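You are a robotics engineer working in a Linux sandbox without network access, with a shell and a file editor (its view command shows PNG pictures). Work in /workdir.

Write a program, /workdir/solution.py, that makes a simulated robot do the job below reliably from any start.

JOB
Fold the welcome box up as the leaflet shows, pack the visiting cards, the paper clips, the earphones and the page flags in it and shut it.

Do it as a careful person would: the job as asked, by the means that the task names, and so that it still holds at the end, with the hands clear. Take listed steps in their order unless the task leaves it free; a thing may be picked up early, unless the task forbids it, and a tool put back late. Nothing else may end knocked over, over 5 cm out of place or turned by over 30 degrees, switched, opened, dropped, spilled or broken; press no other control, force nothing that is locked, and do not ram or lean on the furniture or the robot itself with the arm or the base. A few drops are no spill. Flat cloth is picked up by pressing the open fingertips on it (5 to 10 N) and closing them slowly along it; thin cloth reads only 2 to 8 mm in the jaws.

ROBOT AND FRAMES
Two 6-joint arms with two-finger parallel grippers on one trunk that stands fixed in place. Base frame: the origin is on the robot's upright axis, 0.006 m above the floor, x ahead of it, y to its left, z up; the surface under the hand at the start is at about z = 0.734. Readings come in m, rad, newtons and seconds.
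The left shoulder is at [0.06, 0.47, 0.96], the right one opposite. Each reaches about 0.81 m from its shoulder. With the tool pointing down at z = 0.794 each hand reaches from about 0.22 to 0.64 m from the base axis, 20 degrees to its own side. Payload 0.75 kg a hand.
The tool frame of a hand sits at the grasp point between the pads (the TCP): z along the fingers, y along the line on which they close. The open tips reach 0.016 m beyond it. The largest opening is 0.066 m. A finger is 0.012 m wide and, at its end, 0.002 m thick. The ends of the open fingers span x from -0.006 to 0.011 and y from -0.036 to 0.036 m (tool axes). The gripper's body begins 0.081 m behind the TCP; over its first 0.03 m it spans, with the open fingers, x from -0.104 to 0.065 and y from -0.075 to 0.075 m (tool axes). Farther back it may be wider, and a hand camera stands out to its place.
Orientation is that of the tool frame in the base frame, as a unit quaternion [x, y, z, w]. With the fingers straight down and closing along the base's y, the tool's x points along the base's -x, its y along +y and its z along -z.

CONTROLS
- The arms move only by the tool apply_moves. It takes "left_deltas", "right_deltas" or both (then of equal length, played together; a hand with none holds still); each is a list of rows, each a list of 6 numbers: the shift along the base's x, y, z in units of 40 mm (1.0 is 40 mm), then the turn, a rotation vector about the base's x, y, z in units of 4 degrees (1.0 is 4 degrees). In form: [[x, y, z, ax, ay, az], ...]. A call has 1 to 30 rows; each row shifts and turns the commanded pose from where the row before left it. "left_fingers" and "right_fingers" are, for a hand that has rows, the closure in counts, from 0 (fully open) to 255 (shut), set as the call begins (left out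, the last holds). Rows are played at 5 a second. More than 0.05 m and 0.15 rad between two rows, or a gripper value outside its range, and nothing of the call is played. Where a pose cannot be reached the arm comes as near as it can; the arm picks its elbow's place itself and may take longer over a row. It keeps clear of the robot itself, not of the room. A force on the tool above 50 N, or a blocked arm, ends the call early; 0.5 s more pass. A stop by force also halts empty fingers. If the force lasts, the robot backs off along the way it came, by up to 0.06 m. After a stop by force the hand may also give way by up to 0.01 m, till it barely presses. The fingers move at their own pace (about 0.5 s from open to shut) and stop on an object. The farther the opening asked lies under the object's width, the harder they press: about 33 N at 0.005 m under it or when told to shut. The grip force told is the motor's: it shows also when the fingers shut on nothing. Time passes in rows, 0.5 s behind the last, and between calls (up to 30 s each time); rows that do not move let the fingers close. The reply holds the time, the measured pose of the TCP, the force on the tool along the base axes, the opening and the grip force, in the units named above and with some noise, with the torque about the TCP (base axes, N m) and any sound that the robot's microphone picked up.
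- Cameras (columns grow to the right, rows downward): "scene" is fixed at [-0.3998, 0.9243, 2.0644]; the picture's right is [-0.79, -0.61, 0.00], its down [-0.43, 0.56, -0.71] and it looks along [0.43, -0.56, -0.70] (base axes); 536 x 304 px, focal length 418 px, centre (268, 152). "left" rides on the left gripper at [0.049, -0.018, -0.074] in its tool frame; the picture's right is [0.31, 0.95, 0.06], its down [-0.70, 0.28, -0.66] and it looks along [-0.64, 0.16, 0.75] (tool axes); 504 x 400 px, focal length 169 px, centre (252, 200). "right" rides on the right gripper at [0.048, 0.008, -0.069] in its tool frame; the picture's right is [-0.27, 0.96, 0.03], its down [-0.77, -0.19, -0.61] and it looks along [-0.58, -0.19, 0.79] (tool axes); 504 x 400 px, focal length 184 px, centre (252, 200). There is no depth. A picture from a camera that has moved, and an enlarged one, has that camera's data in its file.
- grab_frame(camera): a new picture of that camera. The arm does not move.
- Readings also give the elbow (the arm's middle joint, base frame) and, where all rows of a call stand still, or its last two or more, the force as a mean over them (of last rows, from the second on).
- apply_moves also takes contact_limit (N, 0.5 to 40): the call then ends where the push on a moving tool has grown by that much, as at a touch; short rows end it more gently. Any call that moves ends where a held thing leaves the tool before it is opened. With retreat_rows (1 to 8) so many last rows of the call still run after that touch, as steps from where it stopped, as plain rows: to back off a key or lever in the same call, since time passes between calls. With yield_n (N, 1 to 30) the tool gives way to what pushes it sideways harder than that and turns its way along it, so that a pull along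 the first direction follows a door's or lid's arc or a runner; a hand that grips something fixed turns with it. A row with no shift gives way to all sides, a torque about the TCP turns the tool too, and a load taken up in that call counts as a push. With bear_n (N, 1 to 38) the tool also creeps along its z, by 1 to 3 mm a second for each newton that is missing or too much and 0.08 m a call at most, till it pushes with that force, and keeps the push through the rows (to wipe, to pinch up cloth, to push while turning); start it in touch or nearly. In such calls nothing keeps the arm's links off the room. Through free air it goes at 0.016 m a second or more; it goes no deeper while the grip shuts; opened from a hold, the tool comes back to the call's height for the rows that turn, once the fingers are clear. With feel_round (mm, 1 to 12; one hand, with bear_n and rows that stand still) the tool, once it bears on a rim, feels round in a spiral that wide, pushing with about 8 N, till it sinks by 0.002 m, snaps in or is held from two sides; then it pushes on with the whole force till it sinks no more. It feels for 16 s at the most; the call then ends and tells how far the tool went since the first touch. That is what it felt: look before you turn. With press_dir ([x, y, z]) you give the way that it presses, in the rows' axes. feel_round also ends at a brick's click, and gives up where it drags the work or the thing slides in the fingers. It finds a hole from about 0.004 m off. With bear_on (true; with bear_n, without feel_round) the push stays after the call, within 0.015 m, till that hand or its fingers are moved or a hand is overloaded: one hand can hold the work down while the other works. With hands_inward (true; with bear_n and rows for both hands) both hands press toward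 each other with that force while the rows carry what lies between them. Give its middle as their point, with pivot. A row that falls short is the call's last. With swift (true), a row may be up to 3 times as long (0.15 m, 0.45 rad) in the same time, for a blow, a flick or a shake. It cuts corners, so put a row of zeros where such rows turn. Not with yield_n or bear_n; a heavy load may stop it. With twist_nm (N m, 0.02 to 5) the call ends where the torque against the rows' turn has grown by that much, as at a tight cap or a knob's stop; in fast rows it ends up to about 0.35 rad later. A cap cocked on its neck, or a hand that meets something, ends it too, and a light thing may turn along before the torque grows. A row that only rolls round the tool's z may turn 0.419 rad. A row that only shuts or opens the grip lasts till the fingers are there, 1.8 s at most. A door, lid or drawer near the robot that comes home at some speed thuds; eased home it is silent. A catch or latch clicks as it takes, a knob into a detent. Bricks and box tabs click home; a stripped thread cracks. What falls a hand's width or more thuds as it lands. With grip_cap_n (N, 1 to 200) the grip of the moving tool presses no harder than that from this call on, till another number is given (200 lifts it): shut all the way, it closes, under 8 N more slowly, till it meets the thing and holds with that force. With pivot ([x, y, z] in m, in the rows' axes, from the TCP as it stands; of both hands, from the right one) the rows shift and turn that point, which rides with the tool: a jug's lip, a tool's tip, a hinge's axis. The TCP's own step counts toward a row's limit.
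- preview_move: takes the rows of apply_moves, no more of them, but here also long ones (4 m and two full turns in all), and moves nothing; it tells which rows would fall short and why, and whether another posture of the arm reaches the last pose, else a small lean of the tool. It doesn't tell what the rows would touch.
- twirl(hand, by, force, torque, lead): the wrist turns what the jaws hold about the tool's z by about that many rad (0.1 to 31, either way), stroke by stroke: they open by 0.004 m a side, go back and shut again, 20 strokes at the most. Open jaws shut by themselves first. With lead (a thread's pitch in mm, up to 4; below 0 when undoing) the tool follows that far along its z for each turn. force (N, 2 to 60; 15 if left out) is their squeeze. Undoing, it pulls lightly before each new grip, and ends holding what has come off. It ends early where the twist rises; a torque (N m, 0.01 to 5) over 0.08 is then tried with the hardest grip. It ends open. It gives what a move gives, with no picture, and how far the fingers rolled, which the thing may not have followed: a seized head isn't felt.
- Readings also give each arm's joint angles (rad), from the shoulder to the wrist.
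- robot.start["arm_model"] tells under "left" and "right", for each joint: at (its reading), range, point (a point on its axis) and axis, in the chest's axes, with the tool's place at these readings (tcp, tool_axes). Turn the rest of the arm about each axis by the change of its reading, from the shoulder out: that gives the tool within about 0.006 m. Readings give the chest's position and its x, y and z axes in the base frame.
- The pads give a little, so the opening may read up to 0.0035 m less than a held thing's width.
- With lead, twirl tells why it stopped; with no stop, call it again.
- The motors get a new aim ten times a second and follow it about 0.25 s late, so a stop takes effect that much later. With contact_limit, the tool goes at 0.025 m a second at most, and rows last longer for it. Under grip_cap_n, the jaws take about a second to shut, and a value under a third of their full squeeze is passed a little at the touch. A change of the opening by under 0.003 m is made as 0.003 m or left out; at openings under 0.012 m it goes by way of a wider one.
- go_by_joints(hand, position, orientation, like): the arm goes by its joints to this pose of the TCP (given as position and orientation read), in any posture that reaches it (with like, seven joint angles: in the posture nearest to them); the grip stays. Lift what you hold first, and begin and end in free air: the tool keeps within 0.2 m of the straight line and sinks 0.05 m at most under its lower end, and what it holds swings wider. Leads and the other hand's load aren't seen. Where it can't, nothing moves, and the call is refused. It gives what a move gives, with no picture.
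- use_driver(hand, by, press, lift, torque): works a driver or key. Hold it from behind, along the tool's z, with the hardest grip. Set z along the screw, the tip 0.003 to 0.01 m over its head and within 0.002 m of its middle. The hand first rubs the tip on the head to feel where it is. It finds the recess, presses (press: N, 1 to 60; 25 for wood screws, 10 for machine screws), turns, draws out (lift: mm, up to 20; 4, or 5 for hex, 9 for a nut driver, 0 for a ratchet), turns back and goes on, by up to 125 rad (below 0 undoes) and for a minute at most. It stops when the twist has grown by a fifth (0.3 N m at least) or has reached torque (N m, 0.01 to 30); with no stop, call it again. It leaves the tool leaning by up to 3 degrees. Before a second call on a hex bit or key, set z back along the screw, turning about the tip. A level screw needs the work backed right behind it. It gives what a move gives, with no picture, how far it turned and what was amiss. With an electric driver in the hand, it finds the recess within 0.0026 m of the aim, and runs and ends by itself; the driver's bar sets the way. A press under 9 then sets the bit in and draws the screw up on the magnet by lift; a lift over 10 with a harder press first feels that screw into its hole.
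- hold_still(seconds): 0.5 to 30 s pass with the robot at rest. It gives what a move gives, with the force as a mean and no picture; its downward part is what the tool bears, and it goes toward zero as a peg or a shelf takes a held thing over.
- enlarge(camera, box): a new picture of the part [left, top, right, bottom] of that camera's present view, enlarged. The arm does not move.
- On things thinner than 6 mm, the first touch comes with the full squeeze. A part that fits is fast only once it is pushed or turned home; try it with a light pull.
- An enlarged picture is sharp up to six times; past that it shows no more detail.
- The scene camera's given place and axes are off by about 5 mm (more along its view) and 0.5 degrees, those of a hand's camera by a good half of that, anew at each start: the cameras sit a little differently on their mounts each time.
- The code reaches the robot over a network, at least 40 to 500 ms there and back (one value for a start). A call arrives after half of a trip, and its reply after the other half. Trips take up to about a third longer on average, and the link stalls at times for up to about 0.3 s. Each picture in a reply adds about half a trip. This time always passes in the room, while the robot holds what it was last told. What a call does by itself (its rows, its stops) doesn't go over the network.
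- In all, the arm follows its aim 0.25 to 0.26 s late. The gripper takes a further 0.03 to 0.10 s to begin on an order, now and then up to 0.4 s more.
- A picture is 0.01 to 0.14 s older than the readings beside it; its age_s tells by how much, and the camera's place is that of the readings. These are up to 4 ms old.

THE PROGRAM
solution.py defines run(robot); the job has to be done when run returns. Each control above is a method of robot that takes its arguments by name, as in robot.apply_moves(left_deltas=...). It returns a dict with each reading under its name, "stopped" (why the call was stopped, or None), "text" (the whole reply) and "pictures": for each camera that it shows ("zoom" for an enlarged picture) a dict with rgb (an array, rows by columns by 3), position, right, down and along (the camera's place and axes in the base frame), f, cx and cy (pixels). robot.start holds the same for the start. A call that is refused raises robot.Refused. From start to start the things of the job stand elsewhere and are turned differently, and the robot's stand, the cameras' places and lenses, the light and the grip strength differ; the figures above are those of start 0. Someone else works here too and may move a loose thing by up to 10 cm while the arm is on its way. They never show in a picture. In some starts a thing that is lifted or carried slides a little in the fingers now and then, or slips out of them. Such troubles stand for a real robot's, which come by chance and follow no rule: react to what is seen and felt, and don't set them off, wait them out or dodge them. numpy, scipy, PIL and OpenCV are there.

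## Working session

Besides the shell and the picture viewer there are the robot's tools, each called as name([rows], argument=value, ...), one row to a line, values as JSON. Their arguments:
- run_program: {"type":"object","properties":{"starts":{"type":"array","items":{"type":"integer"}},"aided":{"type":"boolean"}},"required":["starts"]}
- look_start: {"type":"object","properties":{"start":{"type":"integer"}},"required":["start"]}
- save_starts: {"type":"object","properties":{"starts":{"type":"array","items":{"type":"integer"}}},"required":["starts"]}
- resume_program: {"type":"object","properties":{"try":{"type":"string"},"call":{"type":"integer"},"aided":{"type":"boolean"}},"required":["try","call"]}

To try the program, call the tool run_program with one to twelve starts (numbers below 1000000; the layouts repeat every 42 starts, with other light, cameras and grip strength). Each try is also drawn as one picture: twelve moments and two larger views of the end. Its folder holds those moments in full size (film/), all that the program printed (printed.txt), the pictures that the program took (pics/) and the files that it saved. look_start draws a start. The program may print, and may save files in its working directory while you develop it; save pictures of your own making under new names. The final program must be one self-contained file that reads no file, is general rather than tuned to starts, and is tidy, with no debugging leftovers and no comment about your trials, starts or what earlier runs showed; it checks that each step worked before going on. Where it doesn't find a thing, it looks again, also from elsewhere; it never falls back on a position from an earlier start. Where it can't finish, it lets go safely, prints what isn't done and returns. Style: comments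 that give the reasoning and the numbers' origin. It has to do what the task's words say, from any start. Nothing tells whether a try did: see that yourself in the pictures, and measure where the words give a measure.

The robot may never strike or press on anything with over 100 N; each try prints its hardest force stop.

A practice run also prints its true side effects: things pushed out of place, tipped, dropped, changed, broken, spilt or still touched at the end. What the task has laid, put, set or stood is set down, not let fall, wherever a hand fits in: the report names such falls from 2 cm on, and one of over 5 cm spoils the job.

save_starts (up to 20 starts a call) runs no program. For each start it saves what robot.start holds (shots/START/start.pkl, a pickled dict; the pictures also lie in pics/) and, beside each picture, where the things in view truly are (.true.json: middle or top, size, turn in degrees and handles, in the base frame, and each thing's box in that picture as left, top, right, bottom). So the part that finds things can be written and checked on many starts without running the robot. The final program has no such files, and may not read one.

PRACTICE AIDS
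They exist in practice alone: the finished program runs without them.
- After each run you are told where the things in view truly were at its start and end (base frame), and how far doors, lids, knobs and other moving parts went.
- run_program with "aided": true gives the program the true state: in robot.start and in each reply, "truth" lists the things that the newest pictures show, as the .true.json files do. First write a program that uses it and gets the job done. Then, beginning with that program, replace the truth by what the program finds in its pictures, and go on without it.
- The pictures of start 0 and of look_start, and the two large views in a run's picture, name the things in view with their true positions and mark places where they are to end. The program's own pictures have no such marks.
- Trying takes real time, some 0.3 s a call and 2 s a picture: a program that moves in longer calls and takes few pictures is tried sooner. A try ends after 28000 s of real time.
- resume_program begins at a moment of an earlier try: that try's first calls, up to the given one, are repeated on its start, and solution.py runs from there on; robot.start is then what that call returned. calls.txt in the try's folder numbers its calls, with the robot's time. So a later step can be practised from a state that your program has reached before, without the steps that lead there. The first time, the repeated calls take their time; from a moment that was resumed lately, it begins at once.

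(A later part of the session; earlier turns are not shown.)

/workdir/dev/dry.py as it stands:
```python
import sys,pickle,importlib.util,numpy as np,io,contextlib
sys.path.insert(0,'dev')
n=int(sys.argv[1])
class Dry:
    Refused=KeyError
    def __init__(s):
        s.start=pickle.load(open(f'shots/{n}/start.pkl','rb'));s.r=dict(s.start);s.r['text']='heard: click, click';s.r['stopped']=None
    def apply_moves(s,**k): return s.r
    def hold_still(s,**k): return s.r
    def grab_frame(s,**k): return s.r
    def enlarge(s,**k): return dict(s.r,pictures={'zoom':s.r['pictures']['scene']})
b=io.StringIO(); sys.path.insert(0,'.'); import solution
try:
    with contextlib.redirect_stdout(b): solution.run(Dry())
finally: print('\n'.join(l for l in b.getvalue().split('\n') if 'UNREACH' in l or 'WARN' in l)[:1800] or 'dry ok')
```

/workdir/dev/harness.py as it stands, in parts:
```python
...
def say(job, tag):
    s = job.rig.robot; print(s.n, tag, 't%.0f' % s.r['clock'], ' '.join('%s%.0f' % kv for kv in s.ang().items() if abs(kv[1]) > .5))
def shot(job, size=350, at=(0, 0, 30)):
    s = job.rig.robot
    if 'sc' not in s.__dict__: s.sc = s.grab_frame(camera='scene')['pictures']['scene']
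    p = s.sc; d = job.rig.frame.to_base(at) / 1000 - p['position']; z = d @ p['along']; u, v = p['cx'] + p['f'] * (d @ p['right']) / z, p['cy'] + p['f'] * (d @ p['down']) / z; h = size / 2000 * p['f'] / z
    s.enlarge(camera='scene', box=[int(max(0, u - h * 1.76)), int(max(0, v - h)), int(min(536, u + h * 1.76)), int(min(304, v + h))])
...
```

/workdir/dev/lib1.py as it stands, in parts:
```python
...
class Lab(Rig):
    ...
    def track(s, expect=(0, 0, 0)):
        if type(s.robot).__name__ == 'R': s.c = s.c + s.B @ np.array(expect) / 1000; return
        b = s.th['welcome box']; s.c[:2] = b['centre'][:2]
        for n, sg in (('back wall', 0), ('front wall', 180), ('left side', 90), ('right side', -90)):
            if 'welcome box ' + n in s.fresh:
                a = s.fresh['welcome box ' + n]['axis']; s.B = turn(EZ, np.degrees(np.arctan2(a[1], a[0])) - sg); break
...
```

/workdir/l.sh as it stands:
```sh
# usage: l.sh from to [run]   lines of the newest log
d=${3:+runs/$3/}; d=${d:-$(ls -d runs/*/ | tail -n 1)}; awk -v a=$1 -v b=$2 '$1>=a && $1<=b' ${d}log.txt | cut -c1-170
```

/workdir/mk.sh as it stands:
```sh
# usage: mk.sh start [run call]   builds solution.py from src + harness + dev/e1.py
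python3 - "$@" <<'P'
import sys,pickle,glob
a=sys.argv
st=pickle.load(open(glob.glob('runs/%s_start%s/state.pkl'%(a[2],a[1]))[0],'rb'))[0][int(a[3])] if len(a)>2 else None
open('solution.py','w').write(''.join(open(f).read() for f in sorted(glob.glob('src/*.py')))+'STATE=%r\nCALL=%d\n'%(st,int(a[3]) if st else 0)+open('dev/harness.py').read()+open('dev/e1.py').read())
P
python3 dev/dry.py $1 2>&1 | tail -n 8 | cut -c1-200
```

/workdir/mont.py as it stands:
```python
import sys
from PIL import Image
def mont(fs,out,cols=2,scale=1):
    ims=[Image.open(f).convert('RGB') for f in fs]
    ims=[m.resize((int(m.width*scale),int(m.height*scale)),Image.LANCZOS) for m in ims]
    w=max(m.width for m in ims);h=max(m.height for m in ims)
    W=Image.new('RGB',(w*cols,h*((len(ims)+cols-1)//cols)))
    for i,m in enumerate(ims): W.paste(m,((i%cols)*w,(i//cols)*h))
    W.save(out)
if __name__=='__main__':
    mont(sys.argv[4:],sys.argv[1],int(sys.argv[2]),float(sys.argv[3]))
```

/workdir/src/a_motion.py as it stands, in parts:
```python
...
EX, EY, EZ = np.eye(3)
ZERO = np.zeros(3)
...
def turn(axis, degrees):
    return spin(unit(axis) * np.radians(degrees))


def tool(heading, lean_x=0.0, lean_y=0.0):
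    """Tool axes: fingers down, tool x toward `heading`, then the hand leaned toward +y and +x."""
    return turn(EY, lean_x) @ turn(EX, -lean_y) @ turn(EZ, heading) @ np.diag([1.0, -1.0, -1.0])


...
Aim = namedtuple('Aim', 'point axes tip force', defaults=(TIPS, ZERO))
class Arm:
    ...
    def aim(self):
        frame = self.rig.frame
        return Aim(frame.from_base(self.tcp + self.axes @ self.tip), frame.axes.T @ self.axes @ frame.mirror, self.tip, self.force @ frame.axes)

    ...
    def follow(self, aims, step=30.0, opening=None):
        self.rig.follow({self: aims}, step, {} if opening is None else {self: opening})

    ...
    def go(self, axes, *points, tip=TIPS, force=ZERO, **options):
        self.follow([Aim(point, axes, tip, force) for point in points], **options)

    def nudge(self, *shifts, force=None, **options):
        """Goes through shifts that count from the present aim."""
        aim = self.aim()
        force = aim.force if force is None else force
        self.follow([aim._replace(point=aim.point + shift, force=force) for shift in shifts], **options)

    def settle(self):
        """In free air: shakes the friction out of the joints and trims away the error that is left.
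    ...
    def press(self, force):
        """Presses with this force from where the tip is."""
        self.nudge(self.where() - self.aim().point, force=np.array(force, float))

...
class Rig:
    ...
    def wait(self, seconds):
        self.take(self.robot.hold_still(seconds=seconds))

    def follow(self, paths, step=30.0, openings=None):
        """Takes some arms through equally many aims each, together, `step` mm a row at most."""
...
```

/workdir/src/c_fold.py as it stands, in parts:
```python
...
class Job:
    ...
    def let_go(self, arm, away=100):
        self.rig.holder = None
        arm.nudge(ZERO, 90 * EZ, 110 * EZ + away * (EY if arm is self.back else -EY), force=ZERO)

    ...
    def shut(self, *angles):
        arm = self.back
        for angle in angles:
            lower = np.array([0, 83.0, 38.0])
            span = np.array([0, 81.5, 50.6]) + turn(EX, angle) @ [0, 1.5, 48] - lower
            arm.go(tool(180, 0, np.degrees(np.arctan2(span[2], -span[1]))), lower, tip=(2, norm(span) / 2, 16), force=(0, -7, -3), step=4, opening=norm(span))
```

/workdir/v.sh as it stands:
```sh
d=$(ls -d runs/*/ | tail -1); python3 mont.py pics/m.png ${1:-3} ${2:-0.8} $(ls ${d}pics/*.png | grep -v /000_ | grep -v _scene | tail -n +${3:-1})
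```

```bash
cd /workdir && sh l.sh 318 480 | grep -v -e settle -e hold.touch; sh v.sh 3 0.8
```

```text
318 raise_back_wall.touch L 2,136,-1.2 e2,0,4 F5,-8,-10  
319 raise_back_wall.press L 1,136,-1.2 e0,0,-0 f0,0,-4 F3,0,2  
320 experiment.raise_back_wall L -2,130,-0.6 e-3,-4,1 f0,-10,-3 F5,-12,-5 BW9 LID81 box0,0,1 
321 raise_back_wall.give_way L -2,130,-1.3 e-3,0,-0 f0,-10,-3 F7,-17,-7 BW8 LID82 
322 experiment.raise_back_wall L -2,130,-1.3 e-3,0,-0 f0,-10,-2 F8,-17,-6  box0,0,0 
323 experiment.raise_back_wall L -6,84,44.7 e-4,-2,-3 f0,-5,-4 F5,-8,-2 LB90 RB90 BW90 LID34 box0,0,1 
324 experiment.raise_back_wall  
325 experiment.raise_back_wall L 1,316,111.8 e1,-1,2 F-1,1,3 LB87 RB89 BW48 
326 experiment.let_go R 3,-115,111.6 e0,0,1 F-4,-3,2 LID31 
327 run.experiment R 1,-149,131.2 e1,1,1 F-6,-5,1  box0,0,0 
328 run.experiment R 1,-69,68.3 e1,1,2 F4,2,-2 w65.6  
330 experiment.touch R 0,-70,58.4 e0,0,1 F-2,0,-3  
331 experiment.touch R 0,-69,58.4 e0,1,3 F0,1,-6 FW90 box1,1,0 
332 experiment.press R 0,-69,58.1 e0,0,-0 f0,0,-18 F0,0,-8 FW89 
333 experiment.shot grab_frame scene
334 experiment.shot enlarge scene
335 run.experiment L 0,124,39.2 e0,-1,1 F4,-5,-3 w59.6 BW63 LID41 box0,0,-1 
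339 experiment.shut L -8,82,34.5 e-8,-1,-4 f0,-7,-3 F4,-8,-5 w59.6 LF91 RF91 LB90 RB90 FW90 BW90 LID41 
340 experiment.shut L -8,82,32.6 e-8,-1,-5 f0,-7,-3 F1,-7,6 w60.0 FW91 LID46 box0,-1,-1 
341 experiment.shut L -8,82,32.8 e-8,-1,-5 f0,-7,-3 F-1,-4,4 w57.6 LID58 
342 experiment.shut L -5,82,37.3 e-5,-1,-1 f0,-7,-3 F5,-13,-6 w56.8 LB91 RB91 FW90 BW91 LID63 FL86 box1,-2,-1 
343 experiment.shut L -3,80,43.1 e-3,-3,5 f0,-7,-3 F8,-18,-12 w52.8 LB93 RB94 LID64 FL93 box2,-5,-1 
344 experiment.shut L -1,79,47.7 e-1,-4,10 f0,-7,-3 F11,-21,-17 w52.8 LB101 RB101 LID63 FL96 box3,-7,-2 
345 experiment.shot enlarge scene
346 run.experiment R -2,-100,60.6 e-1,0,-1 F-6,-4,4 LF90 RF90 LB90 RB90 FW89 WT85 IW94 BW90 LID70 FL70 box3,-13,-2 
347 experiment.shot enlarge scene
348 experiment.shut L -2,70,46.9 e-2,-13,9 f0,-7,-3 F4,-9,-9 w53.6 FL68 box3,-16,-2 
349 experiment.shut L -1,68,49.6 e-1,-15,12 f0,-7,-3 F5,-11,-11 w50.4 LID71 FL64 box4,-16,-2 
350 experiment.shut L -1,67,52.2 e-1,-16,14 f0,-7,-3 F6,-13,-16 w50.0 LID72 FL60 box4,-17,-1 
351 experiment.shut L 0,67,54.6 e0,-16,17 f0,-7,-3 F7,-13,-17 w49.6 FL57 
352 experiment.shot enlarge scene
353 run.experiment L -2,234,136.9 e-2,1,-1 F-3,3,1 LID32 LW96 FL66 box4,1,-1 
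354 experiment.shot enlarge scene
```

View /workdir/pics/m.png

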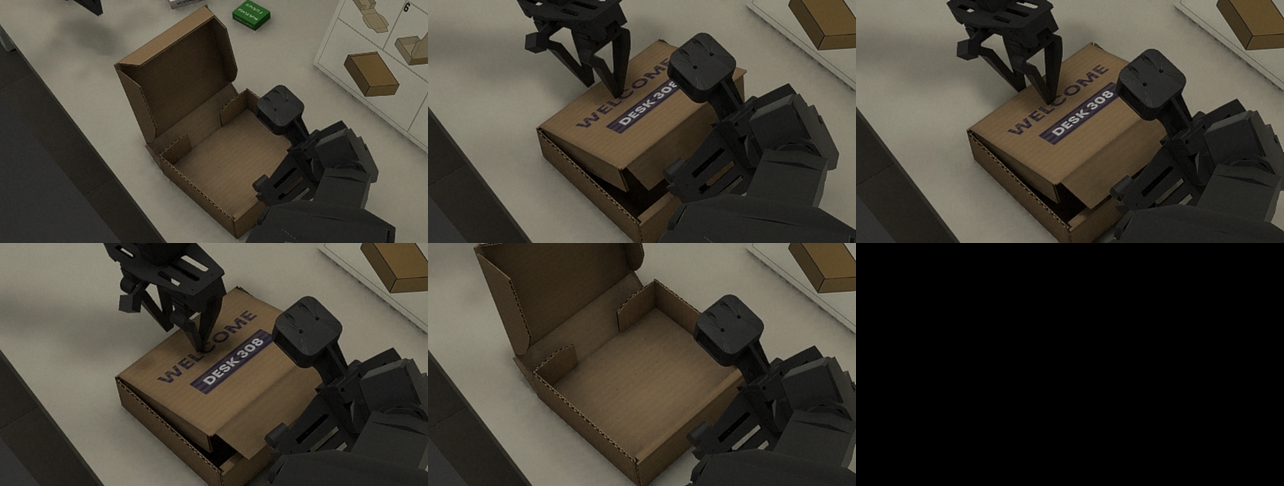

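```bash
cd /workdir
cat > dev/e1.py <<'E'
def experiment(job):
    L, R = job.back, job.front; job.track()
    R.go(tool(180, 0, -30), (0, -150, 130))
    ax = tool(270, 0, -45); tip = (-4, 0, 16)
    R.go(ax, (0, -130, 100), (0, -95, 30), tip=tip, opening=66); R.settle(); R.go(ax, (0, -83.5, 30), tip=tip, step=3); job.rig.holder = R
    L.go(tool(180, 0, 60), (0, 320, 120), (0, 200, 42), (0, 125, 38), tip=(2, 30, 16), opening=60); L.settle()
    job.shut(30, 42, 54, 66, 72); say(job, 'half'); job.track()
    job.rig.holder = None; L.press((0, -1, -3)); R.nudge(-15 * EY, force=ZERO, step=2); job.track(); say(job, 'R off'); shot(job, 250, (0, 0, 50))
    R.go(ax, (0, -105, 60), (0, -95, 87), tip=tip); R.go(ax, (0, -63, 87), tip=tip, step=4); say(job, 'pushed'); shot(job, 250, (0, 0, 50))
    R.go(ax, (0, -65.5, 75), (0, -68, 63), tip=tip, step=3, force=(0, 2, -2)); say(job, 'down')
    a = L.aim(); L.follow([a._replace(axes=turn(EX, 8) @ a.axes)], opening=54); say(job, 'L'); shot(job, 250, (0, 0, 50))
    R.go(ax, (0, -95, 64), (0, -85, 110), (0, -50, 110), tip=tip, step=8); say(job, 'R off'); shot(job, 250, (0, 0, 50))
    for z in (75, 65, 61, 58, 55): R.go(ax, (0, -53, z), tip=tip, step=3, force=(0, 0, -3))
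    say(job, 'shut'); shot(job, 250, (0, 0, 50))
    L.nudge(ZERO, 20 * EY + 20 * EZ, 150 * EY + 100 * EZ, force=ZERO, step=8); job.let_go(R); say(job, 'free'); shot(job, 250, (0, 0, 50))
E
sh mk.sh 16 043 326
```

```text
dry ok
```

resume_program(try="043_start16", call=326, aided=true)

```text
start 16: the program ran to its end; ended at 788 s after 32 calls; force stops 0; side effects: none; picture: runs/044_start16/film.png
truly, at the start (base frame, m): welcome box middle [0.366, -0.017, 0.749], turned -2.0 degrees; visiting cards middle [0.567, 0.383, 0.758], turned -18.0 degrees; welcome box inside top [0.366, -0.015, 0.751], turned -2.0 degrees; paper clips middle [0.58, -0.365, 0.757], turned 79.0 degrees; earphones middle [0.421, -0.372, 0.759], turned 132.0 degrees; page flags middle [0.61, 0.256, 0.756], turned 101.0 degrees; welcome box back wall middle [0.371, 0.089, 0.749], turned to -0.0 degrees (shut 90.0, open 0.0); welcome box left back ear middle [0.26, 0.093, 0.749], turned to 0.0 degrees (shut 90.0, open 0.0); welcome box lid middle [0.375, 0.19, 0.749], turned to 0.0 degrees (shut 90.0, open 0.0); welcome box left lid wing middle [0.274, 0.197, 0.749], turned to 0.0 degrees (shut 90.0, open 0.0); welcome box left side middle [0.255, -0.013, 0.749], turned to 0.0 degrees (shut 90.0, open 0.0); welcome box right back ear middle [0.482, 0.084, 0.749], turned to 0.0 degrees (shut 90.0, open 0.0); welcome box right lid wing middle [0.476, 0.189, 0.749], turned to 0.0 degrees (shut 90.0, open 0.0); welcome box lid flap middle [0.379, 0.286, 0.749], turned to 0.0 degrees (shut 90.0, open 0.0); welcome box inner wall middle [0.36, -0.179, 0.749], turned to 0.0 degrees (shut 90.0, open 0.0); welcome box wall top middle [0.361, -0.151, 0.749], turned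 to -0.0 degrees (shut 90.0, open 0.0)
truly, at the end (base frame, m): welcome box middle [0.397, 0.006, 0.749], turned 5.0 degrees; visiting cards middle [0.567, 0.383, 0.758], turned -18.0 degrees; welcome box inside top [0.397, 0.008, 0.751], turned 5.0 degrees; paper clips middle [0.58, -0.365, 0.757], turned 79.0 degrees; earphones middle [0.421, -0.372, 0.759], turned 132.0 degrees; page flags middle [0.61, 0.256, 0.756], turned 101.0 degrees; welcome box lid flap middle [0.385, 0.135, 0.955], turned to 32.1 degrees (shut 90.0, open 0.0); welcome box lid middle [0.386, 0.132, 0.861], turned to 35.4 degrees (shut 90.0, open 0.0); welcome box left lid wing middle [0.308, 0.107, 0.866], turned to 96.2 degrees (shut 90.0, open 0.0); welcome box right lid wing middle [0.467, 0.121, 0.866], turned to 95.3 degrees (shut 90.0, open 0.0); welcome box wall top middle [0.404, -0.072, 0.799], turned to 83.7 degrees (shut 90.0, open 0.0); welcome box front wall middle [0.404, -0.075, 0.774], turned to 89.4 degrees (shut 90.0, open 0.0); welcome box inner wall middle [0.403, -0.068, 0.775], turned to 95.4 degrees (shut 90.0, open 0.0); welcome box back wall middle [0.388, 0.104, 0.767], turned to 46.5 degrees (shut 90.0, open 0.0); welcome box left back ear middle [0.331, 0.081, 0.774], turned to 86.7 degrees (shut 90.0, open 0.0); welcome box right back ear middle [0.449, 0.09, 0.774], turned to 88.8 degrees (shut 90.0, open 0.0)
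truly, parts that move: welcome box back wall turns from 90 (shut) to 0 (open) degrees: -0 at the start, -0 to 90.5 on the way, 46.5 at the end; welcome box left back ear turns from 90 (shut) to 0 (open) degrees: 0 at the start, 0 to 145.4 on the way, 86.7 at the end; welcome box lid turns from 90 (shut) to 0 (open) degrees: 0 at the start, 0 to 88.1 on the way, 35.4 at the end; welcome box left lid wing turns from 90 (shut) to 0 (open) degrees: 0 at the start, 0 to 96.9 on the way, 96.2 at the end; welcome box left side turns from 90 (shut) to 0 (open) degrees: 0 at the start, 0 to 89.1 on the way, 89.1 at the end; welcome box right back ear turns from 90 (shut) to 0 (open) degrees: 0 at the start, 0 to 149.5 on the way, 88.8 at the end; welcome box right lid wing turns from 90 (shut) to 0 (open) degrees: 0 at the start, 0 to 96 on the way, 95.3 at the end; welcome box lid flap turns from 90 (shut) to 0 (open) degrees: 0 at the start, 0 to 135.9 on the way, 32.1 at the end
337 half t758 LS89 RS89 LB90 RB90 FW90 WT84 BW90 LID75 LW97 RW96 FL81
339 R off t761 LS89 RS89 LB90 RB90 FW89 WT84 BW90 LID75 LW97 RW96 FL80
343 pushed t765 LS89 RS89 LB90 RB90 FW89 WT84 BW88 LID78 LW97 RW96 FL77
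345 down t768 LS89 RS89 LB89 RB89 FW89 WT84 BW86 LID80 LW96 RW96 FL74
346 L t768 LS89 RS89 LB89 RB89 FW89 WT84 BW86 LID80 LW96 RW95 FL73
348 R off t772 LS89 RS89 LB90 RB90 FW89 WT84 BW90 LID80 LW96 RW95 FL68
354 shut t779 LS89 RS89 LB90 RB90 FW90 WT84 BW90 LID88 LW96 RW95 FL8
357 free t787 LS89 RS89 LB87 RB89 FW89 WT84 BW46 LID35 LW96 RW95 FL32
```

```bash
cd /workdir && sh l.sh 318 480 | grep -v -e settle -e hold.touch -e shot; sh v.sh 3 0.8
```

```text
327 run.experiment R 1,-149,131.3 e1,1,1 F-6,-4,2 LS89 RS89 LB87 RB89 FW89 WT84 LID31 LW97 RW96 FL81 box0,0,0 
328 run.experiment R 0,-96,32.1 e0,-1,2 F5,3,-4 w65.6 BW48 
330 run.experiment R 1,-84,30.4 e1,0,0 F5,4,-1  
331 run.experiment L -2,124,39.1 e-2,-1,1 F4,-4,-3 w59.6 BW62 LID40 box1,-1,0 
333 experiment.shut L -2,84,36.1 e-2,1,-2 f0,-7,-3 F5,-12,-6 w59.6 LB90 RB90 FW90 BW90 box0,1,0 
334 experiment.shut L -3,83,34.2 e-3,0,-4 f0,-7,-3 F1,-8,4 w60.0 LID45 box0,1,0 tilt1 
335 experiment.shut L -3,84,35.2 e-3,1,-3 f0,-7,-3 F1,-8,4 w57.6 LID57 
336 experiment.shut L -2,83,34.5 e-2,0,-3 f0,-7,-3 F3,-11,-2 w56.0 LID70 
337 experiment.shut L -1,83,35.4 e-1,0,-3 f0,-7,-3 F6,-13,-2 w55.6 LID75 box1,1,0 tilt1 
338 experiment.press L -2,84,33.6 e-1,2,-2 f0,-1,-3 F-2,-1,-2  box0,1,0 
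339 run.experiment R -1,-100,29.7 e0,0,-0 F-6,-3,4 FW89 FL80 box-1,0,0 
342 run.experiment R -1,-94,86.7 e-1,1,-0 F0,2,4  box0,0,0 
343 run.experiment R 2,-66,86.4 e2,-3,-1 F6,7,-3 BW88 LID78 FL77 box1,-1,1 
345 run.experiment R 4,-65,85.8 e4,3,23 f0,2,-2 F8,12,-26 LB89 RB89 BW86 LID80 LW96 FL74 box3,-1,1 
346 run.experiment L 0,87,39.8 e0,5,4 f0,-1,-3 F11,-20,-15 w53.6 RW95 FL73 box3,0,1 
348 run.experiment R 0,-49,109.1 e0,1,-1 F6,5,-1 LB90 RB90 BW90 FL68 box4,-2,0 
350 run.experiment R 0,-53,72.7 e0,0,-2 f0,0,-3 F2,0,-4 LID84 FL52 box3,-2,0 
351 run.experiment R -1,-52,66.6 e-1,1,2 f0,0,-3 F3,1,-8 LID86 FL32 
352 run.experiment R -1,-52,64.0 e-1,1,3 f0,0,-3 F2,1,-9 LID87 FL19 
353 run.experiment R 0,-52,62.7 e0,1,5 f0,0,-3 F4,1,-11 LID88 FL8 
354 run.experiment R 0,-51,62.4 e0,2,7 f0,0,-3 F3,1,-14 FW90 
356 run.experiment L 1,232,136.1 e2,0,1 F-5,4,1 FL7 
357 experiment.let_go R 2,-153,164.7 e2,0,-0 F-6,-4,2 LB87 RB89 FW89 BW46 LID35 FL32 box4,-3,0 
```

View /workdir/pics/m.png

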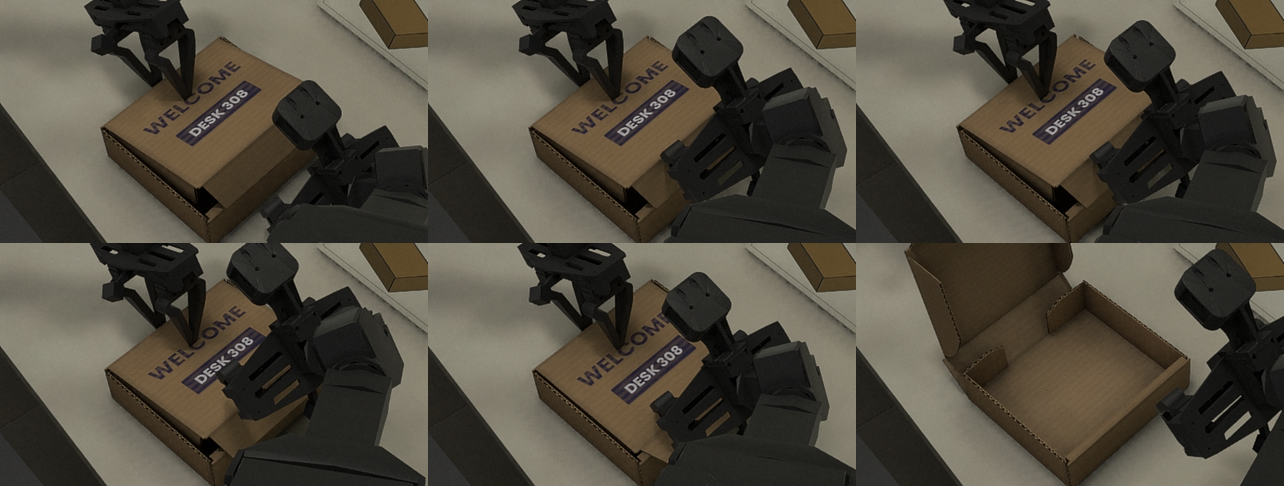

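```bash
cd /workdir && cat > dev/e1.py <<'E'
def experiment(job):
    L, R = job.back, job.front; job.track()
    ax = tool(270, 0, -45); tip = (-4, 0, 16)
    job.shut(62); say(job, 'half'); job.track()
    job.rig.holder = None; L.press((0, -1, -3)); R.nudge(-15 * EY, force=ZERO, step=2); job.track(); say(job, 'R off'); shot(job, 250, (0, 0, 50))
    R.go(ax, (0, -105, 60), (0, -95, 90), tip=tip); R.go(ax, (0, -61, 90), tip=tip, step=4); say(job, 'pushed'); shot(job, 250, (0, 0, 50))
    a = L.aim()
    job.rig.follow({R: [Aim((0, -65, 77), ax, tip, np.array([0, 2, -2])), Aim((0, -68, 64), ax, tip, np.array([0, 2, -2]))], L: [a._replace(axes=turn(EX, t) @ a.axes) for t in (5, 10)]}, 3, {L: 54}); say(job, 'down'); shot(job, 250, (0, 0, 50))
    R.go(ax, (0, -95, 64), (0, -85, 110), (0, -50, 110), tip=tip, step=8); say(job, 'R off'); shot(job, 250, (0, 0, 50))
    for z in (75, 65, 61, 58, 55): R.go(ax, (0, -53, z), tip=tip, step=3, force=(0, 0, -3))
    say(job, 'shut'); shot(job, 250, (0, 0, 50))
    L.nudge(ZERO, 20 * EY + 20 * EZ, 150 * EY + 100 * EZ, force=ZERO, step=8); job.let_go(R); say(job, 'free'); shot(job, 250, (0, 0, 50))
E
sh mk.sh 16 044 335
```

```text
dry ok
```

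resume_program(try="044_start16", call=335, aided=true)

```text
start 16: the program ran to its end; ended at 786 s after 21 calls; force stops 0; side effects: none; picture: runs/045_start16/film.png
truly, at the start (base frame, m): welcome box middle [0.366, -0.017, 0.749], turned -2.0 degrees; visiting cards middle [0.567, 0.383, 0.758], turned -18.0 degrees; welcome box inside top [0.366, -0.015, 0.751], turned -2.0 degrees; paper clips middle [0.58, -0.365, 0.757], turned 79.0 degrees; earphones middle [0.421, -0.372, 0.759], turned 132.0 degrees; page flags middle [0.61, 0.256, 0.756], turned 101.0 degrees; welcome box back wall middle [0.371, 0.089, 0.749], turned to -0.0 degrees (shut 90.0, open 0.0); welcome box left back ear middle [0.26, 0.093, 0.749], turned to 0.0 degrees (shut 90.0, open 0.0); welcome box lid middle [0.375, 0.19, 0.749], turned to 0.0 degrees (shut 90.0, open 0.0); welcome box left lid wing middle [0.274, 0.197, 0.749], turned to 0.0 degrees (shut 90.0, open 0.0); welcome box left side middle [0.255, -0.013, 0.749], turned to 0.0 degrees (shut 90.0, open 0.0); welcome box right back ear middle [0.482, 0.084, 0.749], turned to 0.0 degrees (shut 90.0, open 0.0); welcome box right lid wing middle [0.476, 0.189, 0.749], turned to 0.0 degrees (shut 90.0, open 0.0); welcome box lid flap middle [0.379, 0.286, 0.749], turned to 0.0 degrees (shut 90.0, open 0.0); welcome box inner wall middle [0.36, -0.179, 0.749], turned to 0.0 degrees (shut 90.0, open 0.0); welcome box wall top middle [0.361, -0.151, 0.749], turned to -0.0 degrees (shut 90.0, open 0.0)
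truly, at the end (base frame, m): visiting cards middle [0.567, 0.383, 0.758], turned -18.0 degrees; paper clips middle [0.58, -0.365, 0.757], turned 79.0 degrees; earphones middle [0.421, -0.372, 0.759], turned 132.0 degrees; page flags middle [0.61, 0.256, 0.756], turned 101.0 degrees; welcome box wall top middle [0.398, -0.075, 0.799], turned to 83.7 degrees (shut 90.0, open 0.0); welcome box front wall middle [0.398, -0.078, 0.774], turned to 89.4 degrees (shut 90.0, open 0.0); welcome box inner wall middle [0.398, -0.071, 0.775], turned to 95.4 degrees (shut 90.0, open 0.0); welcome box lid flap middle [0.397, -0.067, 0.772], turned to 85.0 degrees (shut 90.0, open 0.0); welcome box back wall middle [0.384, 0.086, 0.774], turned to 87.6 degrees (shut 90.0, open 0.0); welcome box lid middle [0.391, 0.01, 0.795], turned to 94.8 degrees (shut 90.0, open 0.0); welcome box right lid wing middle [0.471, 0.015, 0.776], turned to 95.6 degrees (shut 90.0, open 0.0); welcome box right side middle [0.478, 0.011, 0.774], turned to 89.7 degrees (shut 90.0, open 0.0); welcome box left lid wing middle [0.311, 0.001, 0.776], turned to 96.5 degrees (shut 90.0, open 0.0); welcome box left side middle [0.305, -0.004, 0.774], turned to 89.7 degrees (shut 90.0, open 0.0); welcome box leaflet middle [0.715, -0.111, 0.88], turned -89.0 degrees; fuse module middle [0.5, 0.489, 0.766], turned -39.0 degrees
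truly, parts that move: welcome box back wall turns from 90 (shut) to 0 (open) degrees: -0 at the start, -0 to 90.5 on the way, 87.6 at the end; welcome box left back ear turns from 90 (shut) to 0 (open) degrees: 0 at the start, 0 to 90.1 on the way, 89.6 at the end; welcome box lid turns from 90 (shut) to 0 (open) degrees: 0 at the start, 0 to 94.8 on the way, 94.8 at the end; welcome box left lid wing turns from 90 (shut) to 0 (open) degrees: 0 at the start, 0 to 96.8 on the way, 96.5 at the end; welcome box left side turns from 90 (shut) to 0 (open) degrees: 0 at the start, 0 to 89.7 on the way, 89.7 at the end; welcome box right back ear turns from 90 (shut) to 0 (open) degrees: 0 at the start, 0 to 90.1 on the way, 89.7 at the end; welcome box right lid wing turns from 90 (shut) to 0 (open) degrees: 0 at the start, 0 to 95.9 on the way, 95.6 at the end; welcome box lid flap turns from 90 (shut) to 0 (open) degrees: 0 at the start, 0 to 102.7 on the way, 85 at the end
336 half t756 LB90 RB90 FW90 WT84 IW95 BW90 LID65 LW97 RW96 FL81
338 R off t760 LB90 RB90 FW89 WT84 IW95 BW90 LID67 LW97 RW96 FL81
342 pushed t764 LS89 RS89 LB90 RB90 FW89 WT84 IW95 BW89 LID68 LW97 RW96 FL98
344 down t766 LS89 RS89 LB89 RB90 FW89 WT84 IW95 BW86 LID82 LW96 RW96 FL103
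346 R off t770 LS89 RS89 LB89 RB90 FW89 WT84 IW95 BW86 LID82 LW96 RW96 FL92
352 shut t777 LS90 RS90 LB90 RB90 FW89 WT84 IW95 BW88 LID95 LW96 RW96 FL85
355 free t785 LS90 RS90 LB90 RB90 FW89 WT84 IW95 BW88 LID95 LW96 RW96 FL85
```

```bash
cd /workdir && sh l.sh 318 480 | grep -v -e settle -e hold.touch -e shot; sh v.sh 3 0.8
```

```text
336 experiment.shut L -3,82,34.4 e-3,-1,-4 f0,-7,-3 F0,-6,5 w57.6 LB90 RB90 FW90 WT84 IW95 BW90 LID65 LW97 RW96 FL81 box0,0,0 tilt1 
337 experiment.press L -2,83,32.3 e1,1,-2 f0,-1,-3 F0,-3,-5 LID66 box0,1,0 
338 run.experiment R -1,-99,30.3 e-1,0,0 F-7,-4,5 FW89 LID67 box0,-1,0 
341 run.experiment R 0,-94,89.9 e0,1,-0 F0,1,4 LS89 RS89 box0,0,0 
342 run.experiment R 3,-65,90.0 e3,-4,-0 F6,6,-2 BW89 LID68 FL98 
344 run.experiment L -3,84,32.6 e0,1,-2 f0,-1,-3 F5,-7,-3 w54.0 R -1,-68,61.4 e-1,0,-3 f0,2,-2 F-2,2,-3 LB89 BW86 LID82 LW96 FL103 box-1,-3,0 
346 run.experiment R -1,-49,110.3 e-1,1,0 F5,4,-2 FL92 box-1,-4,0 
348 run.experiment R -2,-54,71.2 e-2,-1,-4 f0,0,-3 F-1,-1,-4 BW87 LID88 FL90 
349 run.experiment R -1,-54,60.5 e-1,-1,-5 f0,0,-3 F0,-1,-3 LB90 BW88 LID92 FL88 
350 run.experiment R -1,-54,57.0 e-1,-1,-4 f0,0,-3 F-1,-1,-4 LID93 FL87 
351 run.experiment R -1,-54,54.5 e-1,-1,-4 f0,0,-3 F0,0,-4 LS90 RS90 LID94 FL86 
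352 run.experiment R -1,-54,52.8 e-1,-1,-2 f0,0,-3 F0,-1,-5 LID95 FL85 
354 run.experiment L -1,231,135.6 e2,-2,1 F-5,5,1  
355 experiment.let_go R 1,-154,164.8 e1,-1,-0 F-7,-2,2  box-2,-5,0 
```

View /workdir/pics/m.png

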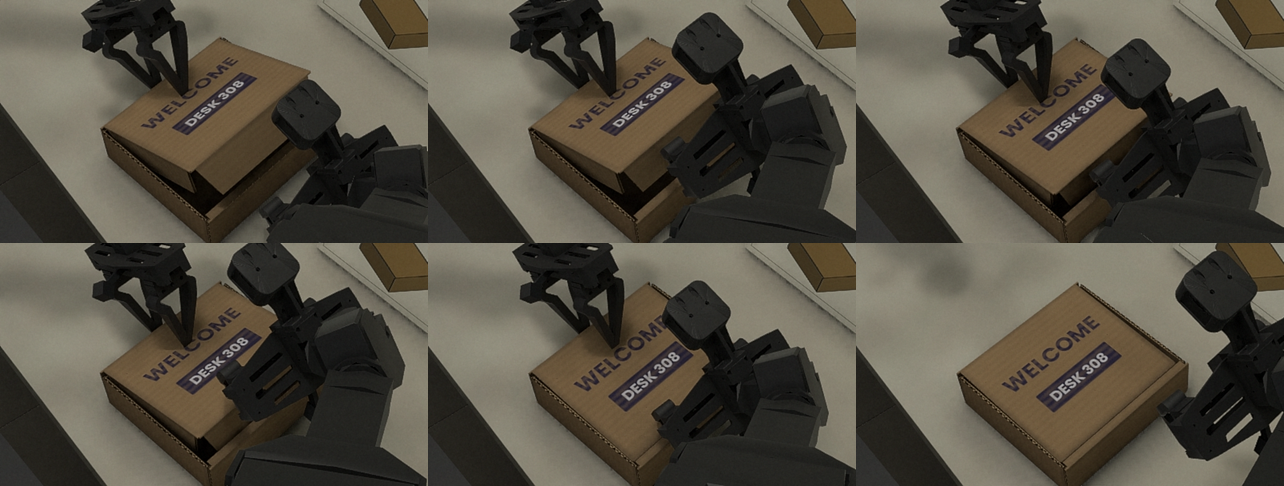

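```bash
cd /workdir
cp dev/e1.py dev/e_shut.py
cat > dev/e1.py <<'E'
def experiment(job):
    L, R = job.back, job.front; job.track()
    ax = tool(270, 0, -45); tip = (-4, 0, 16)
    L.nudge(ZERO, 20 * EY + 20 * EZ, 150 * EY + 100 * EZ, force=ZERO, step=8); say(job, 'L off')
    R.go(ax, (0, -53, 80), tip=tip, step=3); job.rig.wait(10); say(job, 'up')
    R.go(ax, (0, -53, 66), tip=tip, step=3); say(job, 'down'); R.go(ax, (0, -53, 75), tip=tip, step=3); job.rig.wait(10); say(job, 'up')
    R.go(ax, (0, -53, 60), tip=tip, step=3); say(job, 'down'); job.let_go(R)
    for i in range(3): job.rig.wait(30); say(job, 'free')
E
sh mk.sh 16 045 348
```

```text
dry ok
```

resume_program(try="045_start16", call=348, aided=true)

```text
start 16: the program ran to its end; ended at 900 s after 11 calls; force stops 0; side effects: none; picture: runs/046_start16/film.png
truly, at the start (base frame, m): welcome box middle [0.366, -0.017, 0.749], turned -2.0 degrees; visiting cards middle [0.567, 0.383, 0.758], turned -18.0 degrees; welcome box inside top [0.366, -0.015, 0.751], turned -2.0 degrees; paper clips middle [0.58, -0.365, 0.757], turned 79.0 degrees; earphones middle [0.421, -0.372, 0.759], turned 132.0 degrees; page flags middle [0.61, 0.256, 0.756], turned 101.0 degrees; welcome box back wall middle [0.371, 0.089, 0.749], turned to -0.0 degrees (shut 90.0, open 0.0); welcome box left back ear middle [0.26, 0.093, 0.749], turned to 0.0 degrees (shut 90.0, open 0.0); welcome box lid middle [0.375, 0.19, 0.749], turned to 0.0 degrees (shut 90.0, open 0.0); welcome box left lid wing middle [0.274, 0.197, 0.749], turned to 0.0 degrees (shut 90.0, open 0.0); welcome box left side middle [0.255, -0.013, 0.749], turned to 0.0 degrees (shut 90.0, open 0.0); welcome box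 right back ear middle [0.482, 0.084, 0.749], turned to 0.0 degrees (shut 90.0, open 0.0); welcome box right lid wing middle [0.476, 0.189, 0.749], turned to 0.0 degrees (shut 90.0, open 0.0); welcome box lid flap middle [0.379, 0.286, 0.749], turned to 0.0 degrees (shut 90.0, open 0.0); welcome box inner wall middle [0.36, -0.179, 0.749], turned to 0.0 degrees (shut 90.0, open 0.0); welcome box wall top middle [0.361, -0.151, 0.749], turned to -0.0 degrees (shut 90.0, open 0.0)
truly, at the end (base frame, m): visiting cards middle [0.567, 0.383, 0.758], turned -18.0 degrees; paper clips middle [0.58, -0.365, 0.757], turned 79.0 degrees; earphones middle [0.421, -0.372, 0.759], turned 132.0 degrees; page flags middle [0.61, 0.256, 0.756], turned 101.0 degrees; welcome box wall top middle [0.398, -0.076, 0.799], turned to 83.7 degrees (shut 90.0, open 0.0); welcome box lid flap middle [0.398, -0.067, 0.787], turned to 89.5 degrees (shut 90.0, open 0.0); welcome box front wall middle [0.399, -0.079, 0.774], turned to 89.4 degrees (shut 90.0, open 0.0); welcome box back wall middle [0.384, 0.085, 0.774], turned to 87.2 degrees (shut 90.0, open 0.0); welcome box left back ear middle [0.325, 0.075, 0.774], turned to 89.4 degrees (shut 90.0, open 0.0); welcome box lid middle [0.391, 0.01, 0.803], turned to 89.4 degrees (shut 90.0, open 0.0); welcome box left lid wing middle [0.312, -0.001, 0.784], turned to 96.5 degrees (shut 90.0, open 0.0); welcome box right side middle [0.478, 0.01, 0.774], turned to 89.1 degrees (shut 90.0, open 0.0); welcome box left side middle [0.305, -0.005, 0.774], turned to 89.1 degrees (shut 90.0, open 0.0); welcome box leaflet middle [0.715, -0.111, 0.88], turned -89.0 degrees; fuse module middle [0.5, 0.489, 0.766], turned -39.0 degrees; fuse block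 middle [0.403, 0.545, 0.758], turned -79.0 degrees
truly, parts that move: welcome box back wall turns from 90 (shut) to 0 (open) degrees: -0 at the start, -0 to 90.5 on the way, 87.2 at the end; welcome box left back ear turns from 90 (shut) to 0 (open) degrees: 0 at the start, 0 to 90.1 on the way, 89.4 at the end; welcome box lid turns from 90 (shut) to 0 (open) degrees: 0 at the start, 0 to 91.8 on the way, 89.4 at the end; welcome box left lid wing turns from 90 (shut) to 0 (open) degrees: 0 at the start, 0 to 96.8 on the way, 96.5 at the end; welcome box left side turns from 90 (shut) to 0 (open) degrees: 0 at the start, 0 to 89.1 on the way, 89.1 at the end; welcome box right back ear turns from 90 (shut) to 0 (open) degrees: 0 at the start, 0 to 90.1 on the way, 89.4 at the end; welcome box right lid wing turns from 90 (shut) to 0 (open) degrees: 0 at the start, 0 to 95.9 on the way, 95.6 at the end; welcome box lid flap turns from 90 (shut) to 0 (open) degrees: 0 at the start, 0 to 102.7 on the way, 89.5 at the end
349 L off t779 LS89 RS89 LB89 RB89 FW89 WT84 BW87 LID88 LW96 RW96 FL90
351 up t791 LS89 RS89 LB89 RB89 FW89 WT84 BW87 LID88 LW96 RW96 FL90
352 down t792 LS89 RS89 LB89 RB89 FW89 WT84 BW87 LID90 LW96 RW96 FL89
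354 up t804 LS89 RS89 LB89 RB89 FW89 WT84 BW87 LID90 LW96 RW96 FL89
355 down t806 LS89 RS89 LB89 RB90 FW89 WT84 BW87 LID92 LW96 RW96 FL88
357 free t839 LS89 RS89 LB89 RB89 FW89 WT84 BW87 LID89 LW96 RW96 FL90
358 free t869 LS89 RS89 LB89 RB89 FW89 WT84 BW87 LID89 LW96 RW96 FL90
359 free t900 LS89 RS89 LB89 RB89 FW89 WT84 BW87 LID89 LW96 RW96 FL90
```

```bash
cd /workdir
cat > dev/e1.py <<'E'
def experiment(job):
    L, R = job.back, job.front; job.track()
    ax = tool(270, 0, -45); tip = (-4, 0, 16)
    job.rig.holder = None; L.press((0, -1, -3)); R.nudge(-15 * EY, force=ZERO, step=2); job.track(); say(job, 'R off')
    R.go(ax, (0, -105, 64), (0, -85, 110), (0, -50, 110), tip=tip, step=8)
    R.go(ax, (0, -53, 70), (0, -53, 57), tip=tip, step=3); say(job, 'R on')
    L.nudge(ZERO, 5 * EY + 5 * EZ, force=ZERO, step=1); say(job, 'L off');  L.nudge(20 * EY + 20 * EZ, 150 * EY + 100 * EZ, step=8); say(job, 'L off')
    R.go(ax, (0, -50, 57), tip=tip, step=1); say(job, 'R back')
    R.go(ax, (0, -50, 75), tip=tip, step=1); say(job, 'R up')
    job.let_go(R); job.rig.wait(10); say(job, 'free')
E
sh mk.sh 16 041 405
```

```text
dry ok
```

resume_program(try="041_start16", call=405, aided=true)

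```text
start 16: the program ran to its end; ended at 851 s after 10 calls; force stops 0; side effects: none; picture: runs/047_start16/film.png
truly, at the start (base frame, m): welcome box middle [0.366, -0.017, 0.749], turned -2.0 degrees; visiting cards middle [0.567, 0.383, 0.758], turned -18.0 degrees; welcome box inside top [0.366, -0.015, 0.751], turned -2.0 degrees; paper clips middle [0.58, -0.365, 0.757], turned 79.0 degrees; earphones middle [0.421, -0.372, 0.759], turned 132.0 degrees; page flags middle [0.61, 0.256, 0.756], turned 101.0 degrees; welcome box back wall middle [0.371, 0.089, 0.749], turned to -0.0 degrees (shut 90.0, open 0.0); welcome box left back ear middle [0.26, 0.093, 0.749], turned to 0.0 degrees (shut 90.0, open 0.0); welcome box lid middle [0.375, 0.19, 0.749], turned to 0.0 degrees (shut 90.0, open 0.0); welcome box left lid wing middle [0.274, 0.197, 0.749], turned to 0.0 degrees (shut 90.0, open 0.0); welcome box left side middle [0.255, -0.013, 0.749], turned to 0.0 degrees (shut 90.0, open 0.0); welcome box right back ear middle [0.482, 0.084, 0.749], turned to 0.0 degrees (shut 90.0, open 0.0); welcome box right lid wing middle [0.476, 0.189, 0.749], turned to 0.0 degrees (shut 90.0, open 0.0); welcome box lid flap middle [0.379, 0.286, 0.749], turned to 0.0 degrees (shut 90.0, open 0.0); welcome box inner wall middle [0.36, -0.179, 0.749], turned to 0.0 degrees (shut 90.0, open 0.0); welcome box wall top middle [0.361, -0.151, 0.749], turned to -0.0 degrees (shut 90.0, open 0.0)
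truly, at the end (base frame, m): welcome box middle [0.401, 0.006, 0.749], turned 5.0 degrees; visiting cards middle [0.567, 0.383, 0.758], turned -18.0 degrees; welcome box inside top [0.401, 0.008, 0.751], turned 5.0 degrees; paper clips middle [0.58, -0.365, 0.757], turned 79.0 degrees; earphones middle [0.421, -0.372, 0.759], turned 132.0 degrees; page flags middle [0.61, 0.256, 0.756], turned 101.0 degrees; welcome box lid middle [0.392, 0.121, 0.863], turned to 41.0 degrees (shut 90.0, open 0.0); welcome box lid flap middle [0.394, 0.102, 0.936], turned to 99.4 degrees (shut 90.0, open 0.0); welcome box left lid wing middle [0.314, 0.096, 0.866], turned to 96.8 degrees (shut 90.0, open 0.0); welcome box right lid wing middle [0.474, 0.108, 0.866], turned to 95.8 degrees (shut 90.0, open 0.0); welcome box wall top middle [0.407, -0.072, 0.799], turned to 83.5 degrees (shut 90.0, open 0.0); welcome box back wall middle [0.394, 0.104, 0.768], turned to 48.4 degrees (shut 90.0, open 0.0); welcome box front wall middle [0.408, -0.075, 0.774], turned to 89.4 degrees (shut 90.0, open 0.0); welcome box inner wall middle [0.407, -0.068, 0.775], turned to 95.6 degrees (shut 90.0, open 0.0); welcome box left back ear middle [0.336, 0.081, 0.774], turned to 86.3 degrees (shut 90.0, open 0.0); welcome box right back ear middle [0.454, 0.091, 0.774], turned to 86.8 degrees (shut 90.0, open 0.0)
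truly, parts that move: welcome box back wall turns from 90 (shut) to 0 (open) degrees: -0 at the start, -0 to 90.5 on the way, 48.4 at the end; welcome box left back ear turns from 90 (shut) to 0 (open) degrees: 0 at the start, 0 to 90 on the way, 86.3 at the end; welcome box lid turns from 90 (shut) to 0 (open) degrees: 0 at the start, 0 to 92.8 on the way, 41 at the end; welcome box left lid wing turns from 90 (shut) to 0 (open) degrees: 0 at the start, 0 to 96.8 on the way, 96.8 at the end; welcome box left side turns from 90 (shut) to 0 (open) degrees: 0 at the start, 0 to 89.3 on the way, 89.3 at the end; welcome box right back ear turns from 90 (shut) to 0 (open) degrees: 0 at the start, 0 to 86.8 on the way, 86.8 at the end; welcome box right lid wing turns from 90 (shut) to 0 (open) degrees: 0 at the start, 0 to 95.8 on the way, 95.8 at the end; welcome box lid flap turns from 90 (shut) to 0 (open) degrees: 0 at the start, 0 to 99.4 on the way, 99.4 at the end
407 R off t816 LS89 RS89 LB90 FW90 WT84 IW96 BW90 LID91 LW97 FL99
409 R on t824 LS89 RS89 LB90 FW89 WT84 IW96 BW90 LID91 LW97 FL99
410 L off t827 LS89 RS89 LB90 FW89 WT84 IW96 BW90 LID91 LW97 FL99
411 L off t832 LS89 RS89 LB90 FW89 WT84 IW96 BW90 LID91 LW97 FL99
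412 R back t834 LS89 RS89 LB89 FW89 WT84 IW96 BW88 LID93 LW97 FL99
413 R up t838 LS89 RS89 LB89 FW89 WT84 IW96 BW87 LID86 LW97 FL99
415 free t851 LS89 RS89 LB86 FW89 WT84 IW96 BW48 LID41 LW97 FL99
```

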